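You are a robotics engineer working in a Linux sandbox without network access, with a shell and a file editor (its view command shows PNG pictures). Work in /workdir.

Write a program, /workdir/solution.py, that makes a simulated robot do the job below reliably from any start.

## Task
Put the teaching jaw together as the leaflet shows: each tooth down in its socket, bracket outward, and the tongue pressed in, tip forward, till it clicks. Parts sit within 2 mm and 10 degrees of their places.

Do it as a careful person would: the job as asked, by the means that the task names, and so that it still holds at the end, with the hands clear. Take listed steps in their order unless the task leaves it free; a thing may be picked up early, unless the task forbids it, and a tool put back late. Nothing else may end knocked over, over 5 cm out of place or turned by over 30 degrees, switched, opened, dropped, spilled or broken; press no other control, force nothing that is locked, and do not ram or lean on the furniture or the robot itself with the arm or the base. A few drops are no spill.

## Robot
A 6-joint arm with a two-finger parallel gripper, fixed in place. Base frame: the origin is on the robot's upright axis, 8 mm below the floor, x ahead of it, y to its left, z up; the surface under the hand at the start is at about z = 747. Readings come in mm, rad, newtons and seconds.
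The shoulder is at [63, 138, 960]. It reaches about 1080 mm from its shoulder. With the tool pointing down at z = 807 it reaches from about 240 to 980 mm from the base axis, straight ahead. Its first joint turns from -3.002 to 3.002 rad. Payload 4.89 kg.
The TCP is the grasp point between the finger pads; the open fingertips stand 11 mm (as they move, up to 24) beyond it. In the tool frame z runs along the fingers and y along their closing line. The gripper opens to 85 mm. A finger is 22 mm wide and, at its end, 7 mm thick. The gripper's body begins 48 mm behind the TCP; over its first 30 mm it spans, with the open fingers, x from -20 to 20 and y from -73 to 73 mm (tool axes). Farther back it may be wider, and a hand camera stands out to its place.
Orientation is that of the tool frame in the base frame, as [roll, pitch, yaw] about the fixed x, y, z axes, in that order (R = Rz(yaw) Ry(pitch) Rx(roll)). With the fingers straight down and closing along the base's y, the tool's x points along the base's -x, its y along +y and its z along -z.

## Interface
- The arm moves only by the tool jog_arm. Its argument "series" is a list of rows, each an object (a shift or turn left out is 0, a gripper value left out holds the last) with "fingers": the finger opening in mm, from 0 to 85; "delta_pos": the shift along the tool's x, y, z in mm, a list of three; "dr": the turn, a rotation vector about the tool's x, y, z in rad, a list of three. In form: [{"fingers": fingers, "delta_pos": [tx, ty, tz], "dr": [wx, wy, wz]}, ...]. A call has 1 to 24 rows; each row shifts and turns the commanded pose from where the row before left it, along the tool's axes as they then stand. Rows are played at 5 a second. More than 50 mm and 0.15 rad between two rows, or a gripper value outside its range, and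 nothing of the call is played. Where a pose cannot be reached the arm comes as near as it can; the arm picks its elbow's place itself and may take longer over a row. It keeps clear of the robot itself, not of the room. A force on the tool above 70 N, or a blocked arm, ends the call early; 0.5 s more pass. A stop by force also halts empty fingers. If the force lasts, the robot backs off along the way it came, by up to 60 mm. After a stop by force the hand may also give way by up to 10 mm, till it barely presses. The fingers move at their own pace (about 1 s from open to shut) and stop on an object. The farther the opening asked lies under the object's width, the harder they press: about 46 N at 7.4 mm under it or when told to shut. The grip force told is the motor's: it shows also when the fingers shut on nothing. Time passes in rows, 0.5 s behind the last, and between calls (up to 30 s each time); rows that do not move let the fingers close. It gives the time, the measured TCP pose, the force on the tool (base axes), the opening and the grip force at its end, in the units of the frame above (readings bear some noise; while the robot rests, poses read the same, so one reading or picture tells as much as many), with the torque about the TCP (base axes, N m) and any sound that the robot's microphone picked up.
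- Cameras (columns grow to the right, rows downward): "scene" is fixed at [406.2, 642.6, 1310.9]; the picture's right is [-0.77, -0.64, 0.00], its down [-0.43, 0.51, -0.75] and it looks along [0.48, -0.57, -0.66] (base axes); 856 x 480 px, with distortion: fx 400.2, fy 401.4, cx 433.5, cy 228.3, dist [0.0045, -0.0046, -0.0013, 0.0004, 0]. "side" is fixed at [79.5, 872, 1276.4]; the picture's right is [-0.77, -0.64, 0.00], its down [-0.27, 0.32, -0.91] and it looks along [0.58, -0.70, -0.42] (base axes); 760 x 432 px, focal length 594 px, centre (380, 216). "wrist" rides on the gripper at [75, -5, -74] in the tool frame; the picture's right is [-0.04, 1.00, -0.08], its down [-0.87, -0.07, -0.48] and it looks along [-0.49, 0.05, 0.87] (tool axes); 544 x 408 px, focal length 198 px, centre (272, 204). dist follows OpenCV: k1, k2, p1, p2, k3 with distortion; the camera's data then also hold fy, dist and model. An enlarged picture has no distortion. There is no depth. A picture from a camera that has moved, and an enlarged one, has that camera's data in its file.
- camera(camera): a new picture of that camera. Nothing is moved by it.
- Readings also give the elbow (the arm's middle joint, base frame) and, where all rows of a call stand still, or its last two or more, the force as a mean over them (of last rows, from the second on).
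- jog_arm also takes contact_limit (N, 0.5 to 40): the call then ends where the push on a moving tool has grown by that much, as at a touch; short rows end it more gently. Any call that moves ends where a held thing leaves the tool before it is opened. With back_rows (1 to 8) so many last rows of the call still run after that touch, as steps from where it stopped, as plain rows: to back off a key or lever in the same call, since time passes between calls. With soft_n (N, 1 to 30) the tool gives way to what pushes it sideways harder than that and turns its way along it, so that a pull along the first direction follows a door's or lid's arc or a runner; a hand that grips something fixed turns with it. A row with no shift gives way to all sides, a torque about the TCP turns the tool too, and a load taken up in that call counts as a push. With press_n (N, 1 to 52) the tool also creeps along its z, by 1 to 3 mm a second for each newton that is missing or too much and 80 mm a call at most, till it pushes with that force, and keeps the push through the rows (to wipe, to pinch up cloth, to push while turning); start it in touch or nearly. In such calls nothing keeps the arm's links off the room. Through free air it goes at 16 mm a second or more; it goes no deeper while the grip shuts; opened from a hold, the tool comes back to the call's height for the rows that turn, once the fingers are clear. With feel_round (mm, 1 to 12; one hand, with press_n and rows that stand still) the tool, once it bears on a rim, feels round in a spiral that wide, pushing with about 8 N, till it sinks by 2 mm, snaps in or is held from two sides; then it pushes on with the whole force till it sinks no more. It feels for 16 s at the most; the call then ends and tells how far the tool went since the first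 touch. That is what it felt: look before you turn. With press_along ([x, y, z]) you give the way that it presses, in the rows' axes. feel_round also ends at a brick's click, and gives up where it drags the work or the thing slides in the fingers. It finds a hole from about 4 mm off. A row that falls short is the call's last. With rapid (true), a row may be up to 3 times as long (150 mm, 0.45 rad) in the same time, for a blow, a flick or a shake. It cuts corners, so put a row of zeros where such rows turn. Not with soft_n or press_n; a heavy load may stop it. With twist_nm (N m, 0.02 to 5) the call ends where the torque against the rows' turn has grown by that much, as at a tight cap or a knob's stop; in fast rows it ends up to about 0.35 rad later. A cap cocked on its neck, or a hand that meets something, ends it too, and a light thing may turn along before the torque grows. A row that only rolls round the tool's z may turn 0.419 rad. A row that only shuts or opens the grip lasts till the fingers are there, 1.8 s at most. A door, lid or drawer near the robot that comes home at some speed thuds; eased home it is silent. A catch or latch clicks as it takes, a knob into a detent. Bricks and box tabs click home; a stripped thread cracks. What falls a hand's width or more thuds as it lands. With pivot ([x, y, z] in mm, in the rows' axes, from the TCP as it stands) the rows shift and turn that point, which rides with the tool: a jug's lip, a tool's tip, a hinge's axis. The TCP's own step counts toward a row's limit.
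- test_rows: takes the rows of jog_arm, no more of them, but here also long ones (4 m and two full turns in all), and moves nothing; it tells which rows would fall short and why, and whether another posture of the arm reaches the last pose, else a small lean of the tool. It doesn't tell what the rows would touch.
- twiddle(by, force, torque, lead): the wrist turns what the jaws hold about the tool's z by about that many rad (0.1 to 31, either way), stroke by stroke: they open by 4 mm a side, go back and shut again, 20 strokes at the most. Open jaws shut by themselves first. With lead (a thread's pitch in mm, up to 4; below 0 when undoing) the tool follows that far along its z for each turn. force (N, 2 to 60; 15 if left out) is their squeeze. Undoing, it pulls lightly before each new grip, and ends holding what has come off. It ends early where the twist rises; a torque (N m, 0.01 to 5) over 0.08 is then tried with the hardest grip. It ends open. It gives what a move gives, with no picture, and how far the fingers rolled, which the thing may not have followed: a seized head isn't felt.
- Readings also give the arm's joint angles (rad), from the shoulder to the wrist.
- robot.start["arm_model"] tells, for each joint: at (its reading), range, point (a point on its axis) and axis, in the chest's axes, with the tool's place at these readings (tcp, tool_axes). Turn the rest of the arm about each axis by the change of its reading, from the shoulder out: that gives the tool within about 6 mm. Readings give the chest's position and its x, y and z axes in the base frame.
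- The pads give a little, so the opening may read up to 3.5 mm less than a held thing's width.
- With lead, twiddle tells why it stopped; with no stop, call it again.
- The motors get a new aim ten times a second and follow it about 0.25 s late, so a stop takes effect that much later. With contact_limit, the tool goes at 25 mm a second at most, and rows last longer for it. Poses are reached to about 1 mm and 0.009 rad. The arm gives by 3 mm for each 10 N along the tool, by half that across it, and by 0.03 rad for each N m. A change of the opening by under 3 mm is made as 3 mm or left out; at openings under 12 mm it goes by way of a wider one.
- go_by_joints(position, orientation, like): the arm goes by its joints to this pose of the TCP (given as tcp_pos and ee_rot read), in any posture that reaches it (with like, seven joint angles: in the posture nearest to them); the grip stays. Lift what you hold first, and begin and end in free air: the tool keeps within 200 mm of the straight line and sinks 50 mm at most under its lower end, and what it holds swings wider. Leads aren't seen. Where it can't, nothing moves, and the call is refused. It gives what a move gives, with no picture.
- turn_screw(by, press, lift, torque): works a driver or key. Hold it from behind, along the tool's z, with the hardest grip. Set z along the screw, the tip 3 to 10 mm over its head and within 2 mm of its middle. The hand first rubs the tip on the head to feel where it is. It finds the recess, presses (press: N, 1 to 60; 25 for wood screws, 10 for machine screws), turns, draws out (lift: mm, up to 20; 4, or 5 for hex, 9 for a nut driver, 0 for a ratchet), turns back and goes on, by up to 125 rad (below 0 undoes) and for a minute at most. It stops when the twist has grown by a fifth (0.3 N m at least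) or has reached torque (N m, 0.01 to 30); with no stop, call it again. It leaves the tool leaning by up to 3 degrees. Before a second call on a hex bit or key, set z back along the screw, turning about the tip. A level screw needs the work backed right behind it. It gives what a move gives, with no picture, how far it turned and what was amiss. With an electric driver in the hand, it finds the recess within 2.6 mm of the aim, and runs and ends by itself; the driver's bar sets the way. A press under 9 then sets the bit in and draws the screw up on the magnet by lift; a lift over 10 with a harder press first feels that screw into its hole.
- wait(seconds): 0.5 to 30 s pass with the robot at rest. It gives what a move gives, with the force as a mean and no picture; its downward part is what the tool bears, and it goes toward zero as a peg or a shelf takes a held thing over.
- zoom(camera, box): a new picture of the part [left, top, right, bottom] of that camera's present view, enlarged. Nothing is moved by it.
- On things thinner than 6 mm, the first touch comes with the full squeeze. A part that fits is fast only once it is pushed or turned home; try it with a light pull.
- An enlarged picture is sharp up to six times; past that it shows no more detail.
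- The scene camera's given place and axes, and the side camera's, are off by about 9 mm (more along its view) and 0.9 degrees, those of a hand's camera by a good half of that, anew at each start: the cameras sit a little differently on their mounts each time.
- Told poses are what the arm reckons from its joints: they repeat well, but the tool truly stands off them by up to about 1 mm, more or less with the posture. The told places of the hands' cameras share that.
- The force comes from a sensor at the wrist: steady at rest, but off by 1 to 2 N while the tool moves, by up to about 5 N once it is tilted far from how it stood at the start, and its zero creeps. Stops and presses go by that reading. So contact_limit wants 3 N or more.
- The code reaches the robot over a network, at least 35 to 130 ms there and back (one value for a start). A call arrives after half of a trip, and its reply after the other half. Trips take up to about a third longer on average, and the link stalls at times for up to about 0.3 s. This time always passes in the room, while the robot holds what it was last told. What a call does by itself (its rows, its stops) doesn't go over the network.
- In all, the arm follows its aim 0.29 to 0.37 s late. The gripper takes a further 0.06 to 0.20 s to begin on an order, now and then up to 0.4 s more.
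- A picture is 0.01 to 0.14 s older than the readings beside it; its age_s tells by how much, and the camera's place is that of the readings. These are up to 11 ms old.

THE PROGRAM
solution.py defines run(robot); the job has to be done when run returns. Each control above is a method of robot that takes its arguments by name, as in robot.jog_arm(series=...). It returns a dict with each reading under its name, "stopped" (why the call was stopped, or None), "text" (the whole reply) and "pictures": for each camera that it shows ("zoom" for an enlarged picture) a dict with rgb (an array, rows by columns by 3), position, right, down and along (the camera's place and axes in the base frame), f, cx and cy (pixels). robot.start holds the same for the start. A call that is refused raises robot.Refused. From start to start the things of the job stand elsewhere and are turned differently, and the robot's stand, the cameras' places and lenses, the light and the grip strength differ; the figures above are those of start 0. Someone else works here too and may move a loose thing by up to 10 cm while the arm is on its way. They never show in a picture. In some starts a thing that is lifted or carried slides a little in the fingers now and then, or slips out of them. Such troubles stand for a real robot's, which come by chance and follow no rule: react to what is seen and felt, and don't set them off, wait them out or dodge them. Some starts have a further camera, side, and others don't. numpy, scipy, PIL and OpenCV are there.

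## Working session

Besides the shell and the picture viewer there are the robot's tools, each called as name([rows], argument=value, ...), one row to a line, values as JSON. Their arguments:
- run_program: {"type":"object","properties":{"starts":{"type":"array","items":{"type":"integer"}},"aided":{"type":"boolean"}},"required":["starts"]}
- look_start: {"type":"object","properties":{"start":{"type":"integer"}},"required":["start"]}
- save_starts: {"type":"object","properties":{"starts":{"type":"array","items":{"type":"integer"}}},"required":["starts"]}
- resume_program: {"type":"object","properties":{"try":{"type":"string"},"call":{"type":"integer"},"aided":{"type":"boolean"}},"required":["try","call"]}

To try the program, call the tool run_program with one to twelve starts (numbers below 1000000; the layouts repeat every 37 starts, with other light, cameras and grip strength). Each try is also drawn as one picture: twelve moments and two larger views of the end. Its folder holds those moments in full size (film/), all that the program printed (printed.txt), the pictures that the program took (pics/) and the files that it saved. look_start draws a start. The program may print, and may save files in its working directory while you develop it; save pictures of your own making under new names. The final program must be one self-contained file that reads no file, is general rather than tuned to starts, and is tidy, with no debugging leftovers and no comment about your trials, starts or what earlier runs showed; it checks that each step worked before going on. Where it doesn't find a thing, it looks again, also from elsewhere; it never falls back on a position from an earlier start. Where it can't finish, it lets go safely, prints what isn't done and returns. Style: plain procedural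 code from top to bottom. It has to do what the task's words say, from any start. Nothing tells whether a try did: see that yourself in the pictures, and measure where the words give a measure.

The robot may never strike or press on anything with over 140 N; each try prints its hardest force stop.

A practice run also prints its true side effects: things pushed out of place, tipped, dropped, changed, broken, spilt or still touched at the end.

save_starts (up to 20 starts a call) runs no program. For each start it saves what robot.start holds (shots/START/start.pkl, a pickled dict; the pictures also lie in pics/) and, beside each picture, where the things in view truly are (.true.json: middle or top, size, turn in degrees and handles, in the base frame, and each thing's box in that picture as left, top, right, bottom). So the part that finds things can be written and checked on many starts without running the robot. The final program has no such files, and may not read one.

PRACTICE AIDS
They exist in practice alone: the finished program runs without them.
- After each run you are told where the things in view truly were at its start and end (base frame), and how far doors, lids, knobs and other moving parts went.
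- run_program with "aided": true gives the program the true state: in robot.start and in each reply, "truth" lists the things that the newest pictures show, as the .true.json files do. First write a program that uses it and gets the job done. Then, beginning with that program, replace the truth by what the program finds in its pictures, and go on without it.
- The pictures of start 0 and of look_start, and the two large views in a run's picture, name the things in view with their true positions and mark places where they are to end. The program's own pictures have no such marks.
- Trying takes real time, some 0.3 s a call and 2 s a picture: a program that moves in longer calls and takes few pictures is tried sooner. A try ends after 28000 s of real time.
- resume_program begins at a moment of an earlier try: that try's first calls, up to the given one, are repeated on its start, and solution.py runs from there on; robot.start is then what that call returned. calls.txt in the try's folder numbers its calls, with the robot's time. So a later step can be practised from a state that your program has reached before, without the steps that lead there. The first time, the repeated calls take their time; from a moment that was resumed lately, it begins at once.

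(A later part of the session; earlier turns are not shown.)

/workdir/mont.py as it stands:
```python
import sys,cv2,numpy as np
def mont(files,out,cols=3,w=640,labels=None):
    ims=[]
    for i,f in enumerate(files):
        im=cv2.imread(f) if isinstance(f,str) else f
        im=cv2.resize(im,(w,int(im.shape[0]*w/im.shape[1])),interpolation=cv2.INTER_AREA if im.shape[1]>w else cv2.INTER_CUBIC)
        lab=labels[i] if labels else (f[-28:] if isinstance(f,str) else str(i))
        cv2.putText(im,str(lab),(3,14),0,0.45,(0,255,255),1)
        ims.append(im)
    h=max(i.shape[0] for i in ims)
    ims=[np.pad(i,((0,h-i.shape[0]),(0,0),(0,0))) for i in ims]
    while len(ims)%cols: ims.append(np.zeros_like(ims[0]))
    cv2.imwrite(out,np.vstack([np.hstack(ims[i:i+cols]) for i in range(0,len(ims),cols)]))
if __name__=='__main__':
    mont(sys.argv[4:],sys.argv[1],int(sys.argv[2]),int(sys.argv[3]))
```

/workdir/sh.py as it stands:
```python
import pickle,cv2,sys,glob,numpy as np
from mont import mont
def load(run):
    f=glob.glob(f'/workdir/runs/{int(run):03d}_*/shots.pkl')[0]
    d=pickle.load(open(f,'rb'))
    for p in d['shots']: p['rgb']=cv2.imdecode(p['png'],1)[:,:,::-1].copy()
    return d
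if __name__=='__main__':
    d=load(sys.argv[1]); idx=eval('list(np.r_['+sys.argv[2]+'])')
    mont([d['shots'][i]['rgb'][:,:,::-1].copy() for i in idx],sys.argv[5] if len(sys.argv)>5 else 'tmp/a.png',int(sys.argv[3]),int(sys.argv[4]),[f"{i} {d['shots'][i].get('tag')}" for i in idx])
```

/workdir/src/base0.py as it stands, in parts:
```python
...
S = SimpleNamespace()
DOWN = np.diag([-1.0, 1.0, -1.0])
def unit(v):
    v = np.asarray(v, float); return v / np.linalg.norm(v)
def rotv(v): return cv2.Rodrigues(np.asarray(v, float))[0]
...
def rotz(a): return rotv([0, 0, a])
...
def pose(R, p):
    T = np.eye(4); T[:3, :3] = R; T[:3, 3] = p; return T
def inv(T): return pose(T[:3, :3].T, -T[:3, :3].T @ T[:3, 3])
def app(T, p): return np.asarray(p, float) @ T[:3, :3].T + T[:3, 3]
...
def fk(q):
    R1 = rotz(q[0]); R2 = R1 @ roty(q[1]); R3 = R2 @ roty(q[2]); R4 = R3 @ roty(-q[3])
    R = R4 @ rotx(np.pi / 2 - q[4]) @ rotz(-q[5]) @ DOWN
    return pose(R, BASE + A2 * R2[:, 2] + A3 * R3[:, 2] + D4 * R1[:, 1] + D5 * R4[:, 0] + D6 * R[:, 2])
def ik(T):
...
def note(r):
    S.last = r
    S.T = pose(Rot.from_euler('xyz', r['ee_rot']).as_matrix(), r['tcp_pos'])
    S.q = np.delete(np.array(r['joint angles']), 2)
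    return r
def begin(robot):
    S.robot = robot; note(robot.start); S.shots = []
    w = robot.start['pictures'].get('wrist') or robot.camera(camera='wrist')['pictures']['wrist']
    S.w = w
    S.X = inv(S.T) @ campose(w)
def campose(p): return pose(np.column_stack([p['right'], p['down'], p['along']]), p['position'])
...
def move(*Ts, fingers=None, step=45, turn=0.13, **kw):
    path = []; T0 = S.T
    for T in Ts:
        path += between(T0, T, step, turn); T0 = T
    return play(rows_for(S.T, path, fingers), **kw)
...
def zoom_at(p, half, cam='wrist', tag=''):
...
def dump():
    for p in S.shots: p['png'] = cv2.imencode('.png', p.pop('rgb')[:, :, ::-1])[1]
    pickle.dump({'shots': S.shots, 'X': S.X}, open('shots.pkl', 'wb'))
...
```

View /workdir/tmp/a.png

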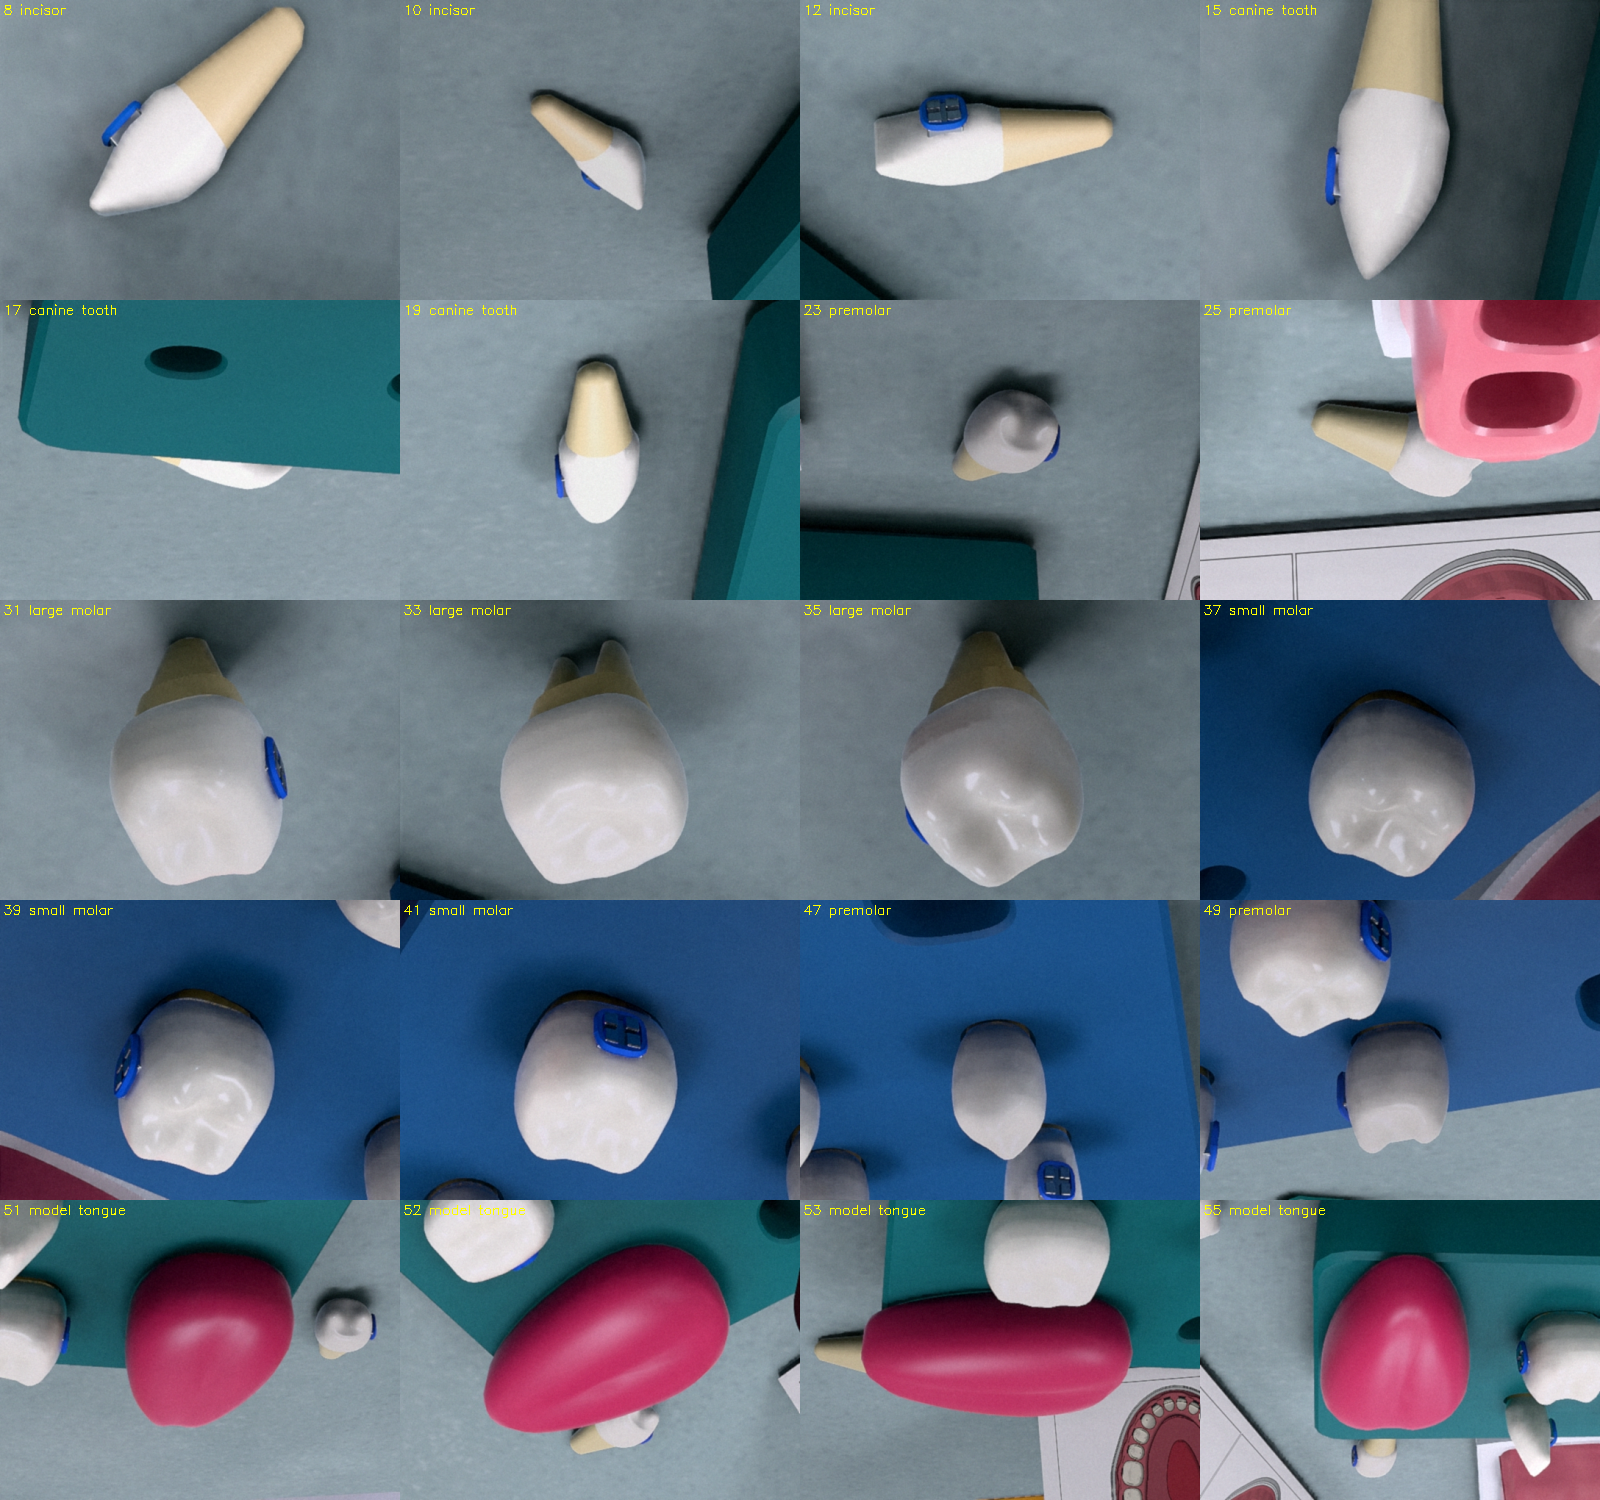

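```bash
cd /workdir; cat > dev0.py <<'E'
exec(open('/workdir/src/base0.py').read())
from sh import load
from mont import mont
np.set_printoptions(precision=2,suppress=True,linewidth=170)
def proj(pic,C,P):
    c=(np.asarray(P)-C[:3,3])@C[:3,:3]
    return c[...,:2]/c[...,2:]*pic['f']+[pic['cx']-0.5,pic['cy']-0.5]
E
cat > j1.py <<'E'
from dev0 import *
d=load(5); p=d['shots'][2]; C=p['T']@d['X']
print(C, campose(p), p['box'], p['f'],p['cx'],p['cy'],p['rgb'].shape)
J=pose(rotz(np.radians(-95)),[699,219,799])
k=4
xs,ys=np.meshgrid(np.arange(-120,120,1/k),np.arange(110,-110,-1/k))
uv=proj(p,C,app(J,np.dstack([xs,ys,0*xs]))).astype(np.float32)
im=cv2.remap(p['rgb'],uv,None,1)
g=cv2.GaussianBlur(im[:,:,1],(0,0),1)
m=((g<75)&(im[:,:,0]>im[:,:,2])).astype(np.uint8)
m=cv2.morphologyEx(m,cv2.MORPH_OPEN,np.ones((3,3)))
for c in cv2.findContours(m,cv2.RETR_EXTERNAL,cv2.CHAIN_APPROX_NONE)[0]:
    if cv2.contourArea(c)>1500:
        (x,y),(w,h),a=cv2.minAreaRect(c); e=cv2.fitEllipse(c); print(np.array([x/k-120,110-y/k,w/k,h/k,a,e[1][0]/k,e[1][1]/k,e[2]]))
        cv2.drawContours(im,[c],0,(0,255,0))
cv2.imwrite('tmp/a.png',im[:,:,::-1])
E
python3 j1.py
```

```text
[[   0.04    0.87    0.49  664.34]
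 [   1.     -0.08    0.05  220.04]
 [   0.08    0.49   -0.87 1020.95]
 [   0.      0.      0.      1.  ]] [[   0.04    0.87    0.49  664.4 ]
 [   1.     -0.08    0.05  219.7 ]
 [   0.08    0.49   -0.87 1020.9 ]
 [   0.      0.      0.      1.  ]] [114, 25, 396, 236] 381.6 304.8 345.8 (408, 544, 3)
[  3.16 -70.67  16.8   13.1   82.41  13.18  17.23 169.81]
[-16.5  -70.75  17.5   13.5   90.    13.18  17.59  14.85]
[ 21.2  -63.21  17.36  12.91  59.04  13.05  17.27 152.81]
[-34.46 -62.81  13.15  18.42  29.74  13.09  17.96  36.  ]
[ 38.36 -49.41  19.13  17.63  18.43  16.73  19.53 134.5 ]
[-51.25 -48.62  18.25  20.    90.    17.3   20.94  55.48]
[ 52.99 -28.94  19.09  17.91  72.65  16.3   19.87 134.11]
[-65.2  -28.48  17.89  22.03  63.43  17.76  22.07  65.15]
[ 62.78  -7.44  20.61  16.76  21.8   16.83  20.64 112.37]
[-75.22  -6.3   18.22  22.36  63.43  18.21  22.43  69.72]
[ 71.44  22.61  26.5   29.14  10.3   24.28  30.48 159.02]
[-83.51  24.11  30.6   28.39  79.51  29.61  31.74 156.44]
[-5.38 24.88 38.75 17.25 90.   18.69 43.06  0.28]
[ 76.09  57.68  23.56  24.91   4.76  24.21  25.74 177.32]
[-87.75  59.    25.5   25.    90.    25.91  27.02 143.92]
[ -8.26   7.55 123.41 128.71   1.78 114.22 219.5    0.34]
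```

View /workdir/tmp/a.png

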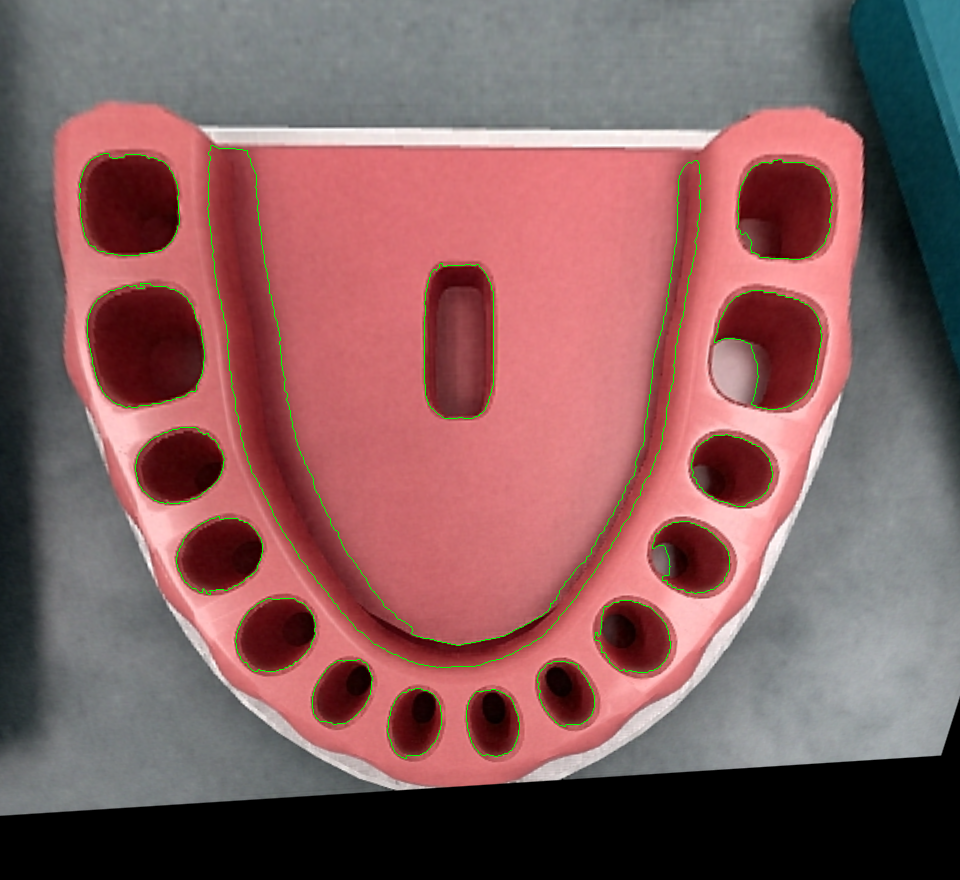

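```bash
cd /workdir; cat > j2.py <<'E'
from dev0 import *
import sys
from scipy.optimize import least_squares
from scipy.ndimage import map_coordinates, gaussian_filter1d
# x, y, outward angle(deg from -y), a (along arch), b (across), n
G=np.array([[9.8,-70.7,12,7.6,9.6,2.2],[27.8,-63,32,7.6,9.6,2.2],[44.8,-49,47,9.6,11,2.2],[59.1,-28.7,60,9.6,11.6,2.2],[69,-7,70,9.6,11.6,2.2],[77.4,23.4,78,16,15.3,3.5],[81.9,58.3,86,13.6,13,3.5]])
def rim(G,inset=0,z=0,N=32):
    t=np.linspace(0,2*np.pi,N,endpoint=False); out=[]
    for sx in (1,-1):
        for x,y,an,a,b,n in G:
            r=(abs(np.cos(t)/(a-inset))**n+abs(np.sin(t)/(b-inset))**n)**(-1/n)
            P=np.c_[r*np.cos(t),r*np.sin(t),0*t+z]@rotz(sx*np.radians(an)).T+[sx*x,y,0]
            out.append(P)
    return np.array(out)
def tw(v): return pose(rotv(v[3:6]/200),v[:3])
def normals(uv):
    t=np.roll(uv,-1,-2)-np.roll(uv,1,-2); n=np.stack([t[...,1],-t[...,0]],-1); n/=np.linalg.norm(n,axis=-1,keepdims=True)
    return n*np.sign(((uv-uv.mean(-2,keepdims=True))*n).sum((-1,-2)))[...,None,None]
run=int(sys.argv[1]); d=load(run); pics=[p for p in d['shots'] if p['tag'].startswith('jaw')]
t=pics[0]['truth'][0]; 
jp=np.array([*t['centre'][:2],t['foot_top_z'][1],np.radians(t['yaw'])*100])
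Jof=lambda jp: pose(rotz(jp[3]/100),jp[:3])
dx=np.zeros(6); dv=np.zeros((len(pics),6)); ch=np.array([1.2,1.2])
for p in pics: p['g']=np.log(p['rgb'][:,:,1].astype(np.float32)+25)
def cam(i,dx,dv): return campose(pics[i])@tw(dx)@tw(dv[i])
obs=[]
for i,p in enumerate(pics):
    a=proj(p,cam(i,dx,dv),app(Jof(jp),rim(G,2.5))); b=proj(p,cam(i,dx,dv),app(Jof(jp),rim(G,-1)))
    k=p['f']/np.linalg.norm(p['position']-jp[:3]); best=(-9e9,)
    for u in np.arange(-11,11,.7)*k:
        for v in np.arange(-11,11,.7)*k:
            s=np.nansum(np.clip(map_coordinates(p['g'],(b+[u,v]).T[::-1],order=1,cval=np.nan)-map_coordinates(p['g'],(a+[u,v]).T[::-1],order=1,cval=np.nan),-.5,.5))
            if s>best[0]: best=(s,u,v)
    c=rim(G).mean(1); uv=proj(p,cam(i,dx,dv),app(Jof(jp),c))+best[1:]
    ok=(uv>0).all(1)&(uv<[544,408]).all(1); obs.append((c[ok],uv[ok]))
r=least_squares(lambda x:np.concatenate([(proj(p,cam(i,x[:6],dv),app(Jof(x[6:]),o[0]))-o[1]).ravel() for i,(p,o) in enumerate(zip(pics,obs))]),np.r_[dx,jp],loss='soft_l1')
dx,jp=r.x[:6],r.x[6:]; print(dx,jp,np.std(r.fun))
for it in range(6):
    obs=[]
    for i,p in enumerate(pics):
        C=cam(i,dx,dv); o=proj(p,C,app(Jof(jp),rim(G))); inn=proj(p,C,app(Jof(jp),rim(G,ch[0],-ch[1]))); n=normals(o)
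        k=p['f']/np.linalg.norm(p['position']-jp[:3])
        R=(2.0 if it<2 else 1.0)*k; ds=np.arange(-R,R,0.2)
        gb=cv2.GaussianBlur(p['g'],(0,0),0.6)
        def grad(c):
            f=lambda e: map_coordinates(gb,(c[...,None,:]+(ds+e)[:,None]*n[...,None,:]).transpose(3,0,1,2)[::-1],order=1,cval=np.nan)
            return f(0.6)-f(-0.6)
        go,gi=grad(o),grad(inn); sep=((o-inn)*n).sum(-1)
        sc=np.nan_to_num(np.sqrt(np.abs(go))+np.sqrt(np.maximum(gi,0))*(sep>0)[...,None]); j=sc.argmax(-1); ok=np.isfinite(go).all(-1)&np.isfinite(gi).all(-1)
        near=np.abs(ds-ds[j][...,None])<np.maximum(sep[...,None]*0.3,0.1)
        jo=np.nan_to_num(np.abs(go)*near).argmax(-1); ji=np.nan_to_num(gi*near).argmax(-1)
        wo=ok&(np.nan_to_num(np.abs(go)*near).max(-1)>0.07)&((sep>2.2)|(sep<0.2)); wi=ok&(np.nan_to_num(gi*near).max(-1)>0.07)&(sep>2.2)
        obs.append((o+ds[jo][...,None]*n,inn+ds[ji][...,None]*n,n,wo,wi))
    nv=len(pics)
    def unpack(x): return x[:6],x[6:10],x[10:52].reshape(7,6),x[52:54],x[54:].reshape(-1,6)
    def res(x):
        dx,jp,G_,ch,dv=unpack(x); A=app(Jof(jp),rim(G_)); B=app(Jof(jp),rim(G_,ch[0],-ch[1])); out=[]
        for i,(p,(o,inn,n,wo,wi)) in enumerate(zip(pics,obs)):
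            C=cam(i,dx,dv); out+=[((proj(p,C,A)-o)*n).sum(-1)[wo],((proj(p,C,B)-inn)*n).sum(-1)[wi]]
        e=np.concatenate(out); e=e/(1+(e/0.7)**2)**.25
        return np.r_[e,dv.ravel()*3,(G_[0,1]+70.7)*100]
    r=least_squares(res,np.r_[dx,jp,G.ravel(),ch,dv.ravel()],max_nfev=6)
    dx,jp,G,ch,dv=unpack(r.x); print(it,len(r.fun),np.std(r.fun),dx,jp,np.degrees(jp[3]/100),ch)
print(G); print(dv); print(t)
pickle.dump((dx,jp,G,ch),open(f'cal{run}.pkl','wb'))
E
python3 j2.py 5; python3 j2.py 6
```

```text
[-3.3  -0.2   0.13 -0.64 -0.24 -3.44] [ 699.63  219.47  799.01 -163.89] 1.336452635160076
0 6308 0.43540953768267254 [-4.56 -1.6   3.5  -0.55 -0.28 -1.38] [ 700.92  219.42  799.17 -165.78] -94.98562550905775 [1.24 1.24]
1 6680 0.4273813735303128 [-4.8  -1.59  3.64 -0.47 -0.07 -1.45] [ 701.    219.35  799.16 -165.73] -94.95823487068367 [1.26 1.21]
2 6758 0.27844187064191955 [-4.74 -1.68  3.53 -0.58 -0.18 -1.37] [ 700.92  219.3   799.2  -165.8 ] -94.99638358418476 [1.26 1.21]
3 6752 0.27393103684940723 [-4.73 -1.64  3.51 -0.55 -0.21 -1.34] [ 700.92  219.3   799.21 -165.82] -95.00587022820048 [1.26 1.21]
4 6747 0.2736005620542988 [-4.74 -1.64  3.52 -0.55 -0.19 -1.36] [ 700.92  219.3   799.21 -165.8 ] -94.99841880415998 [1.26 1.21]
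5 6747 0.2739361221136598 [-4.73 -1.63  3.51 -0.55 -0.2  -1.35] [ 700.92  219.3   799.21 -165.81] -95.00210794852262 [1.26 1.21]
[[  9.62 -70.7   11.42   7.02   9.42   2.18]
 [ 27.44 -63.4   31.95   6.99   9.37   2.22]
 [ 43.84 -49.3   47.79   9.18  10.91   2.1 ]
 [ 57.67 -29.75  60.09   9.21  11.3    2.2 ]
 [ 67.74  -7.98  69.4    9.22  11.29   2.2 ]
 [ 76.12  21.57  78.38  15.28  14.25   2.96]
 [ 80.45  56.15  87.2   13.26  12.6    2.95]]
[[-0.04  0.02 -0.07 -0.06 -0.03  0.03]
 [ 0.05 -0.01 -0.06 -0.04 -0.04 -0.06]
 [ 0.1  -0.19  0.09  0.01  0.01  0.07]
 [-0.02  0.03  0.06 -0.13  0.01 -0.05]
 [ 0.12  0.12  0.02 -0.1   0.05  0.02]
 [-0.02  0.01 -0.07  0.02  0.03  0.12]
 [ 0.04  0.04  0.13  0.01  0.06  0.1 ]
 [ 0.06 -0.11 -0.    0.14 -0.06 -0.03]
 [-0.    0.03 -0.03  0.03  0.06 -0.13]
 [-0.06  0.16 -0.13  0.03 -0.   -0.01]
 [ 0.   -0.03  0.09  0.04 -0.13 -0.  ]
 [-0.13 -0.01  0.04  0.01  0.   -0.05]
 [ 0.   -0.02 -0.06 -0.01 -0.07  0.06]
 [-0.09 -0.04 -0.02  0.03  0.1  -0.07]]
{'name': 'teaching jaw', 'centre': [699.0, 219.0, 773.0], 'size': [224.0, 192.0, 52.0], 'yaw': -95.0, 'tilt': 0, 'foot_top_z': [747.0, 799.0]}
[-0.97  1.03 -2.73 -4.04  1.85 -0.32] [ 587.77  322.03  786.01 -154.89] 0.8536236763258482
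0 4755 0.6177711951183186 [-0.6  -4.09 21.38 -0.96  0.48 -0.58] [ 594.87  322.2   786.05 -155.24] -88.94431621976166 [1.16 1.25]
1 5084 0.6348830879740643 [-1.51 -7.94 33.49 -0.22  0.79 -0.81] [ 598.62  322.31  785.71 -155.05] -88.83830716970662 [1.11 1.17]
2 5173 0.48251632756076235 [-0.7  -4.67 24.69 -0.31  0.42 -0.6 ] [ 595.68  322.15  785.81 -155.24] -88.94458113848177 [1.18 1.23]
3 5206 0.45150484663804413 [-0.2  -2.36 18.73 -0.29  0.22 -0.45] [ 593.7   322.04  785.92 -155.35] -89.0091182939312 [1.21 1.28]
4 5191 0.4382428014435198 [-0.46 -4.51 24.1  -0.32  0.13 -0.41] [ 595.44  322.04  785.66 -155.39] -89.03350527477207 [1.18 1.26]
5 5180 0.43153148765081695 [-0.39 -4.18 23.22 -0.33  0.11 -0.41] [ 595.15  322.03  785.68 -155.4 ] -89.03488408967151 [1.19 1.26]
[[  8.79 -70.7   11.72   6.15   8.39   2.25]
 [ 25.05 -64.01  31.68   6.13   8.42   2.2 ]
 [ 40.02 -51.2   46.31   8.11   9.76   2.1 ]
 [ 52.61 -33.37  59.58   8.17  10.11   2.2 ]
 [ 61.78 -13.52  69.67   8.21  10.09   2.2 ]
 [ 69.41  13.38  78.07  13.78  12.79   2.97]
 [ 73.36  44.89  86.76  11.95  11.29   2.93]]
[[-0.06  0.01 -0.08 -0.1  -0.13  0.07]
 [ 0.   -0.08  0.23 -0.   -0.12  0.01]
 [-0.03 -0.02 -0.    0.02  0.12  0.  ]
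 [-0.   -0.02  0.04 -0.1   0.16  0.02]
 [ 0.27 -0.   -0.06 -0.06  0.15 -0.02]
 [-0.05  0.15 -0.06  0.14  0.01  0.22]
 [-0.07  0.1   0.17  0.17 -0.09 -0.1 ]
 [-0.07 -0.13 -0.23 -0.06 -0.09 -0.19]]
{'name': 'teaching jaw', 'centre': [587.0, 322.0, 760.0], 'size': [224.0, 192.0, 52.0], 'yaw': -89.0, 'tilt': 0, 'foot_top_z': [735.0, 786.0]}
```

```bash
cd /workdir; cat > c1.py <<'E'
from dev0 import *
ims=[]
for s in range(40):
    im=cv2.imread(f'shots/{s}/pics/000_wrist.png'); ims.append(im[60:330])
mont(ims[:30],'tmp/a.png',5,380)
E
python3 c1.py
```

```text
(no output)
```

View /workdir/tmp/a.png

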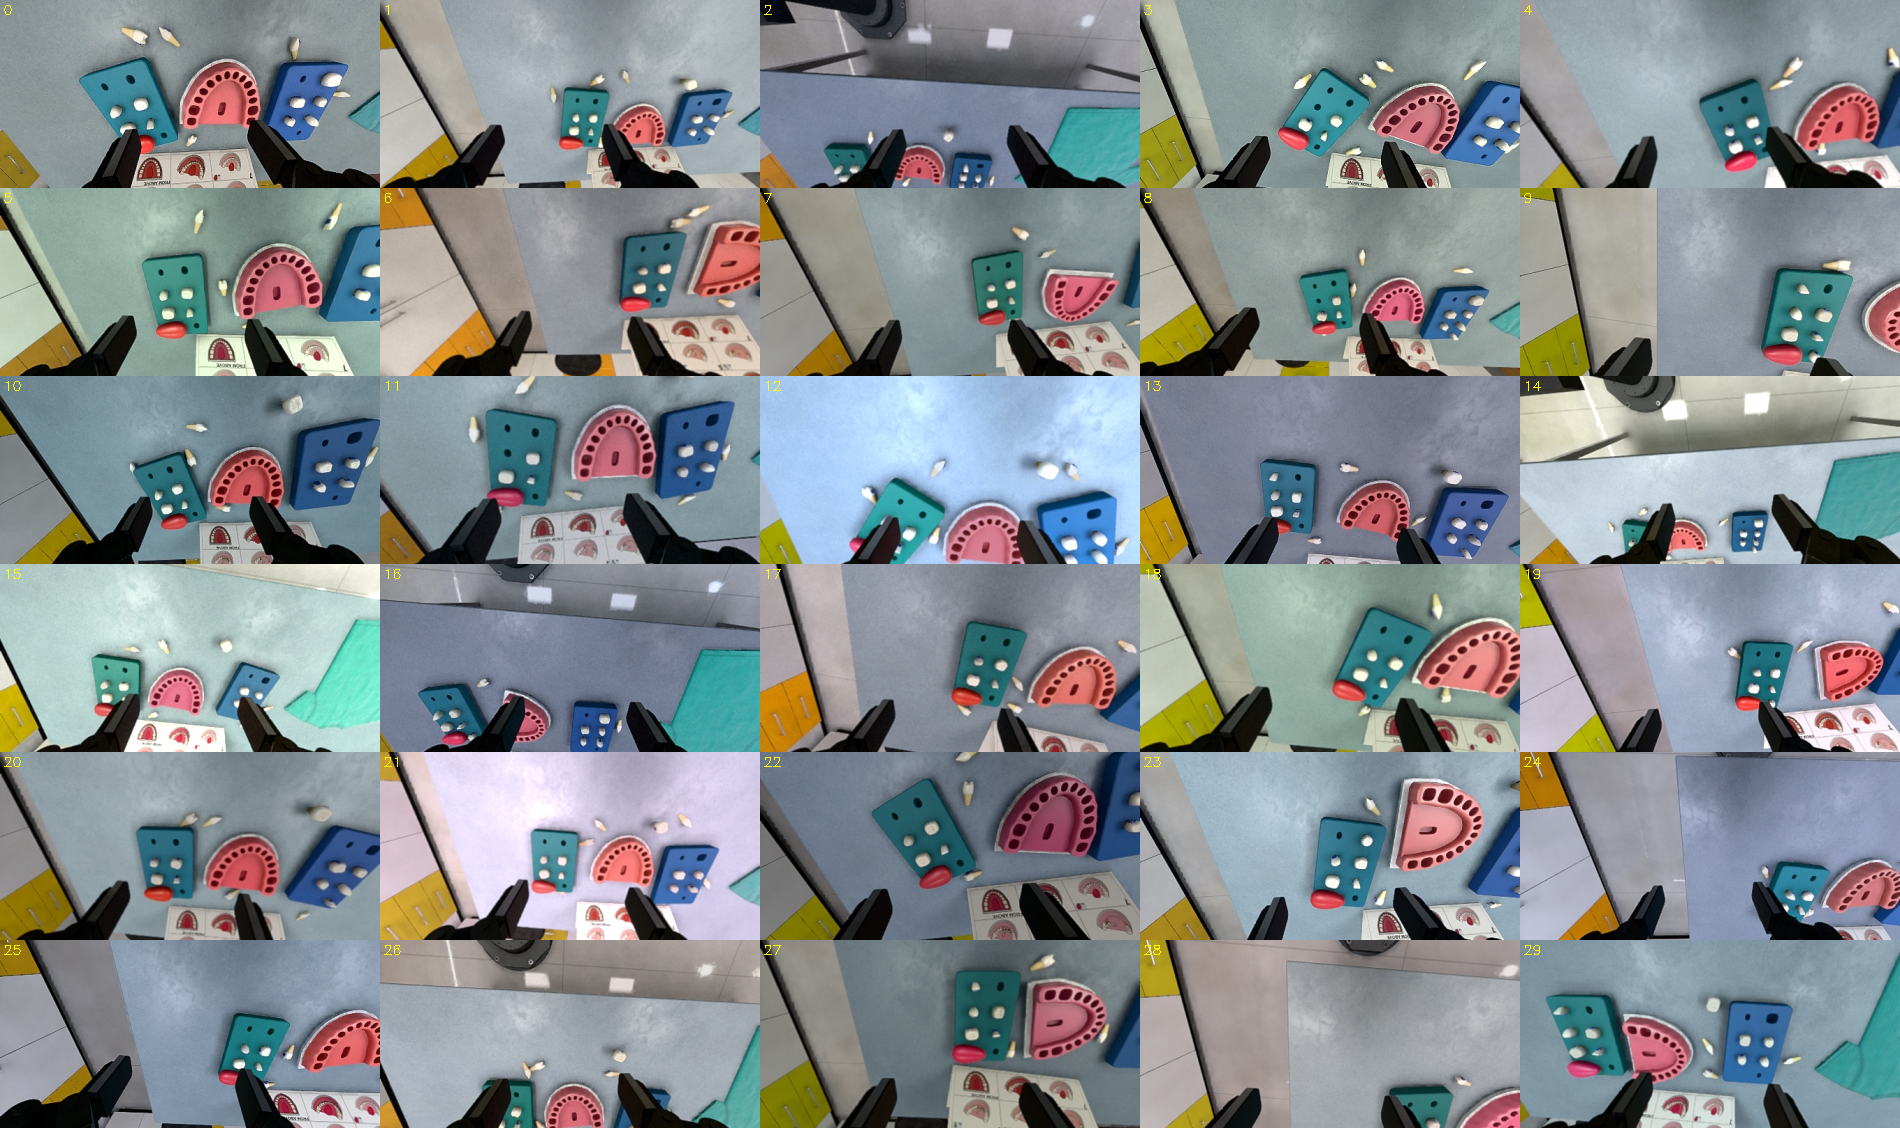

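```bash
cd /workdir; cat > c2.py <<'E'
from dev0 import *
A=[]
for s in range(40):
    d=pickle.load(open(f'shots/{s}/start.pkl','rb')); note(d); w=d['pictures']['wrist']; X=inv(S.T)@campose(w)
    A.append(np.r_[X[:3,3],np.degrees(np.arctan2(-X[0,2],X[2,2])),np.degrees(np.arcsin(X[1,2])),w['f'],w['cx'],w['cy'],w['rgb'].shape[:2],'dist' in w, d['chest position'], fk(S.q)[:3,3]-S.T[:3,3], S.q])
A=np.array(A); print(A.min(0)); print(A.max(0)); print(A[:12,:11])
E
python3 c2.py
cat > src/e3.py <<'E'
def view(p, dist, az, off, half, tag, low=105):
    """camera looks at p; the ray leans by off towards az"""
    best=None
    for k in range(8):
      for yaw in np.arange(-3,3.1,0.3):
        for aim in (0.0,0.2,0.4,0.6):
            ray = unit(np.array([np.sin(off)*np.cos(az),np.sin(off)*np.sin(az),-np.cos(off)])+0.12*k*unit([p[0]-60,p[1],0]))
            R0 = rotz(yaw)@DOWN; d = R0 @ np.array([-np.sin(aim), 0, np.cos(aim)])
            c = np.cross(d,ray); R = rotv(c)@R0; d = R @ np.array([-np.sin(aim), 0, np.cos(aim)])
            D=dist
            while True:
                T = pose(R, np.asarray(p) - d * D - R @ S.X[:3, 3])
                if min(T[2,3], (T@S.X)[2,3]-15) > S.tz + low: break
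                D += 5
            q = ik(T)
            if q is None or abs(q[5])>2.8 or q[2]<0.3: continue
            cost=np.linalg.norm(c)*3+abs(q[5]-S.q[5])*0.3+ max((T@S.X)[0,3]-800,0)*0.02+max(app(T,[0,0,-200])[0]-830,0)*0.05
            if best is None or cost<best[0]: best=(cost,T)
      if best: break
    if not best: print('no view',tag); return
    move(best[1]); zoom_at(p, half, tag=tag)['target']=np.array(p)
def run(robot):
    begin(robot); S.cams = robot.start['pictures']
    tr = robot.start['truth']; S.tz = tr[0]['foot_top_z'][0]
    for x,y,off in ((520,20,0),(810,20,.25),(810,320,.25),(790,610,.35),(520,610,0),(520,320,0)):
        view([x,y,740], 440, np.arctan2(y,x), off, 175, 'survey')
    jaw = np.array(tr[0]['centre']) + [0, 0, 20]
    view(jaw, 330, 0, 0.1, 105, 'jaw')
    view(jaw, 190, 1.3, 0.55, 105, 'jaw')
    view(jaw, 190, -1.3, 0.55, 105, 'jaw')
    view(jaw, 160, 0, 0.3, 105, 'jaw')
    rng=np.random.default_rng(int(jaw[0]))
    for t in sorted(tr[1:],key=lambda t:t['centre'][1]):
        if t['tilt']<5 and t['foot_top_z'][0]>S.tz+4 and 'tongue' not in t['name'] and rng.random()<0.45: continue
        p = np.array(t['centre'])+[0,0,10*(t['tilt']<5)]; h = 65 if 'tongue' in t['name'] else 42
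        view(p, 170, 0, 0.1, h, t['name'])
        view(p, 170, rng.uniform(-1.6,1.6), 0.6, h, t['name'])
    dump()
E
cat src/base0.py src/e3.py > solution.py
```

```text
[ 74.55  -4.9  -80.7   20.98  -4.09 184.5  272.   204.   408.   544.     0.    -0.2   -0.1  959.7   -0.52  -0.71  -0.69  -0.86  -0.19   1.44   1.66   1.56  -0.86]
[ 85.7    7.22 -73.7   30.46   3.53 232.3  272.   204.   408.   544.     0.     0.3    0.2  960.2    0.79   0.41   1.1    0.95   0.22   2.03   1.97   1.57   0.95]
[[ 75.    -3.57 -73.99  29.21   3.04 197.8  272.   204.   408.   544.     0.  ]
 [ 78.06   4.13 -74.36  27.27   2.94 188.7  272.   204.   408.   544.     0.  ]
 [ 84.2    1.42 -75.5   26.8   -2.29 192.6  272.   204.   408.   544.     0.  ]
 [ 80.9    7.22 -74.7   26.91  -1.79 220.   272.   204.   408.   544.     0.  ]
 [ 81.4   -3.02 -78.6   26.16   2.87 230.3  272.   204.   408.   544.     0.  ]
 [ 79.4    5.09 -75.1   26.2   -4.07 213.   272.   204.   408.   544.     0.  ]
 [ 82.9   -1.92 -78.8   30.06  -2.87 196.2  272.   204.   408.   544.     0.  ]
 [ 78.9   -4.9  -79.1   25.44   0.57 214.1  272.   204.   408.   544.     0.  ]
 [ 75.75   7.09 -74.55  30.46   2.71 186.3  272.   204.   408.   544.     0.  ]
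 [ 81.    -3.01 -75.8   21.2   -2.54 227.6  272.   204.   408.   544.     0.  ]
 [ 77.5    0.89 -77.8   28.69  -4.09 203.6  272.   204.   408.   544.     0.  ]
 [ 76.4   -0.69 -77.9   28.63   2.63 230.8  272.   204.   408.   544.     0.  ]]
```

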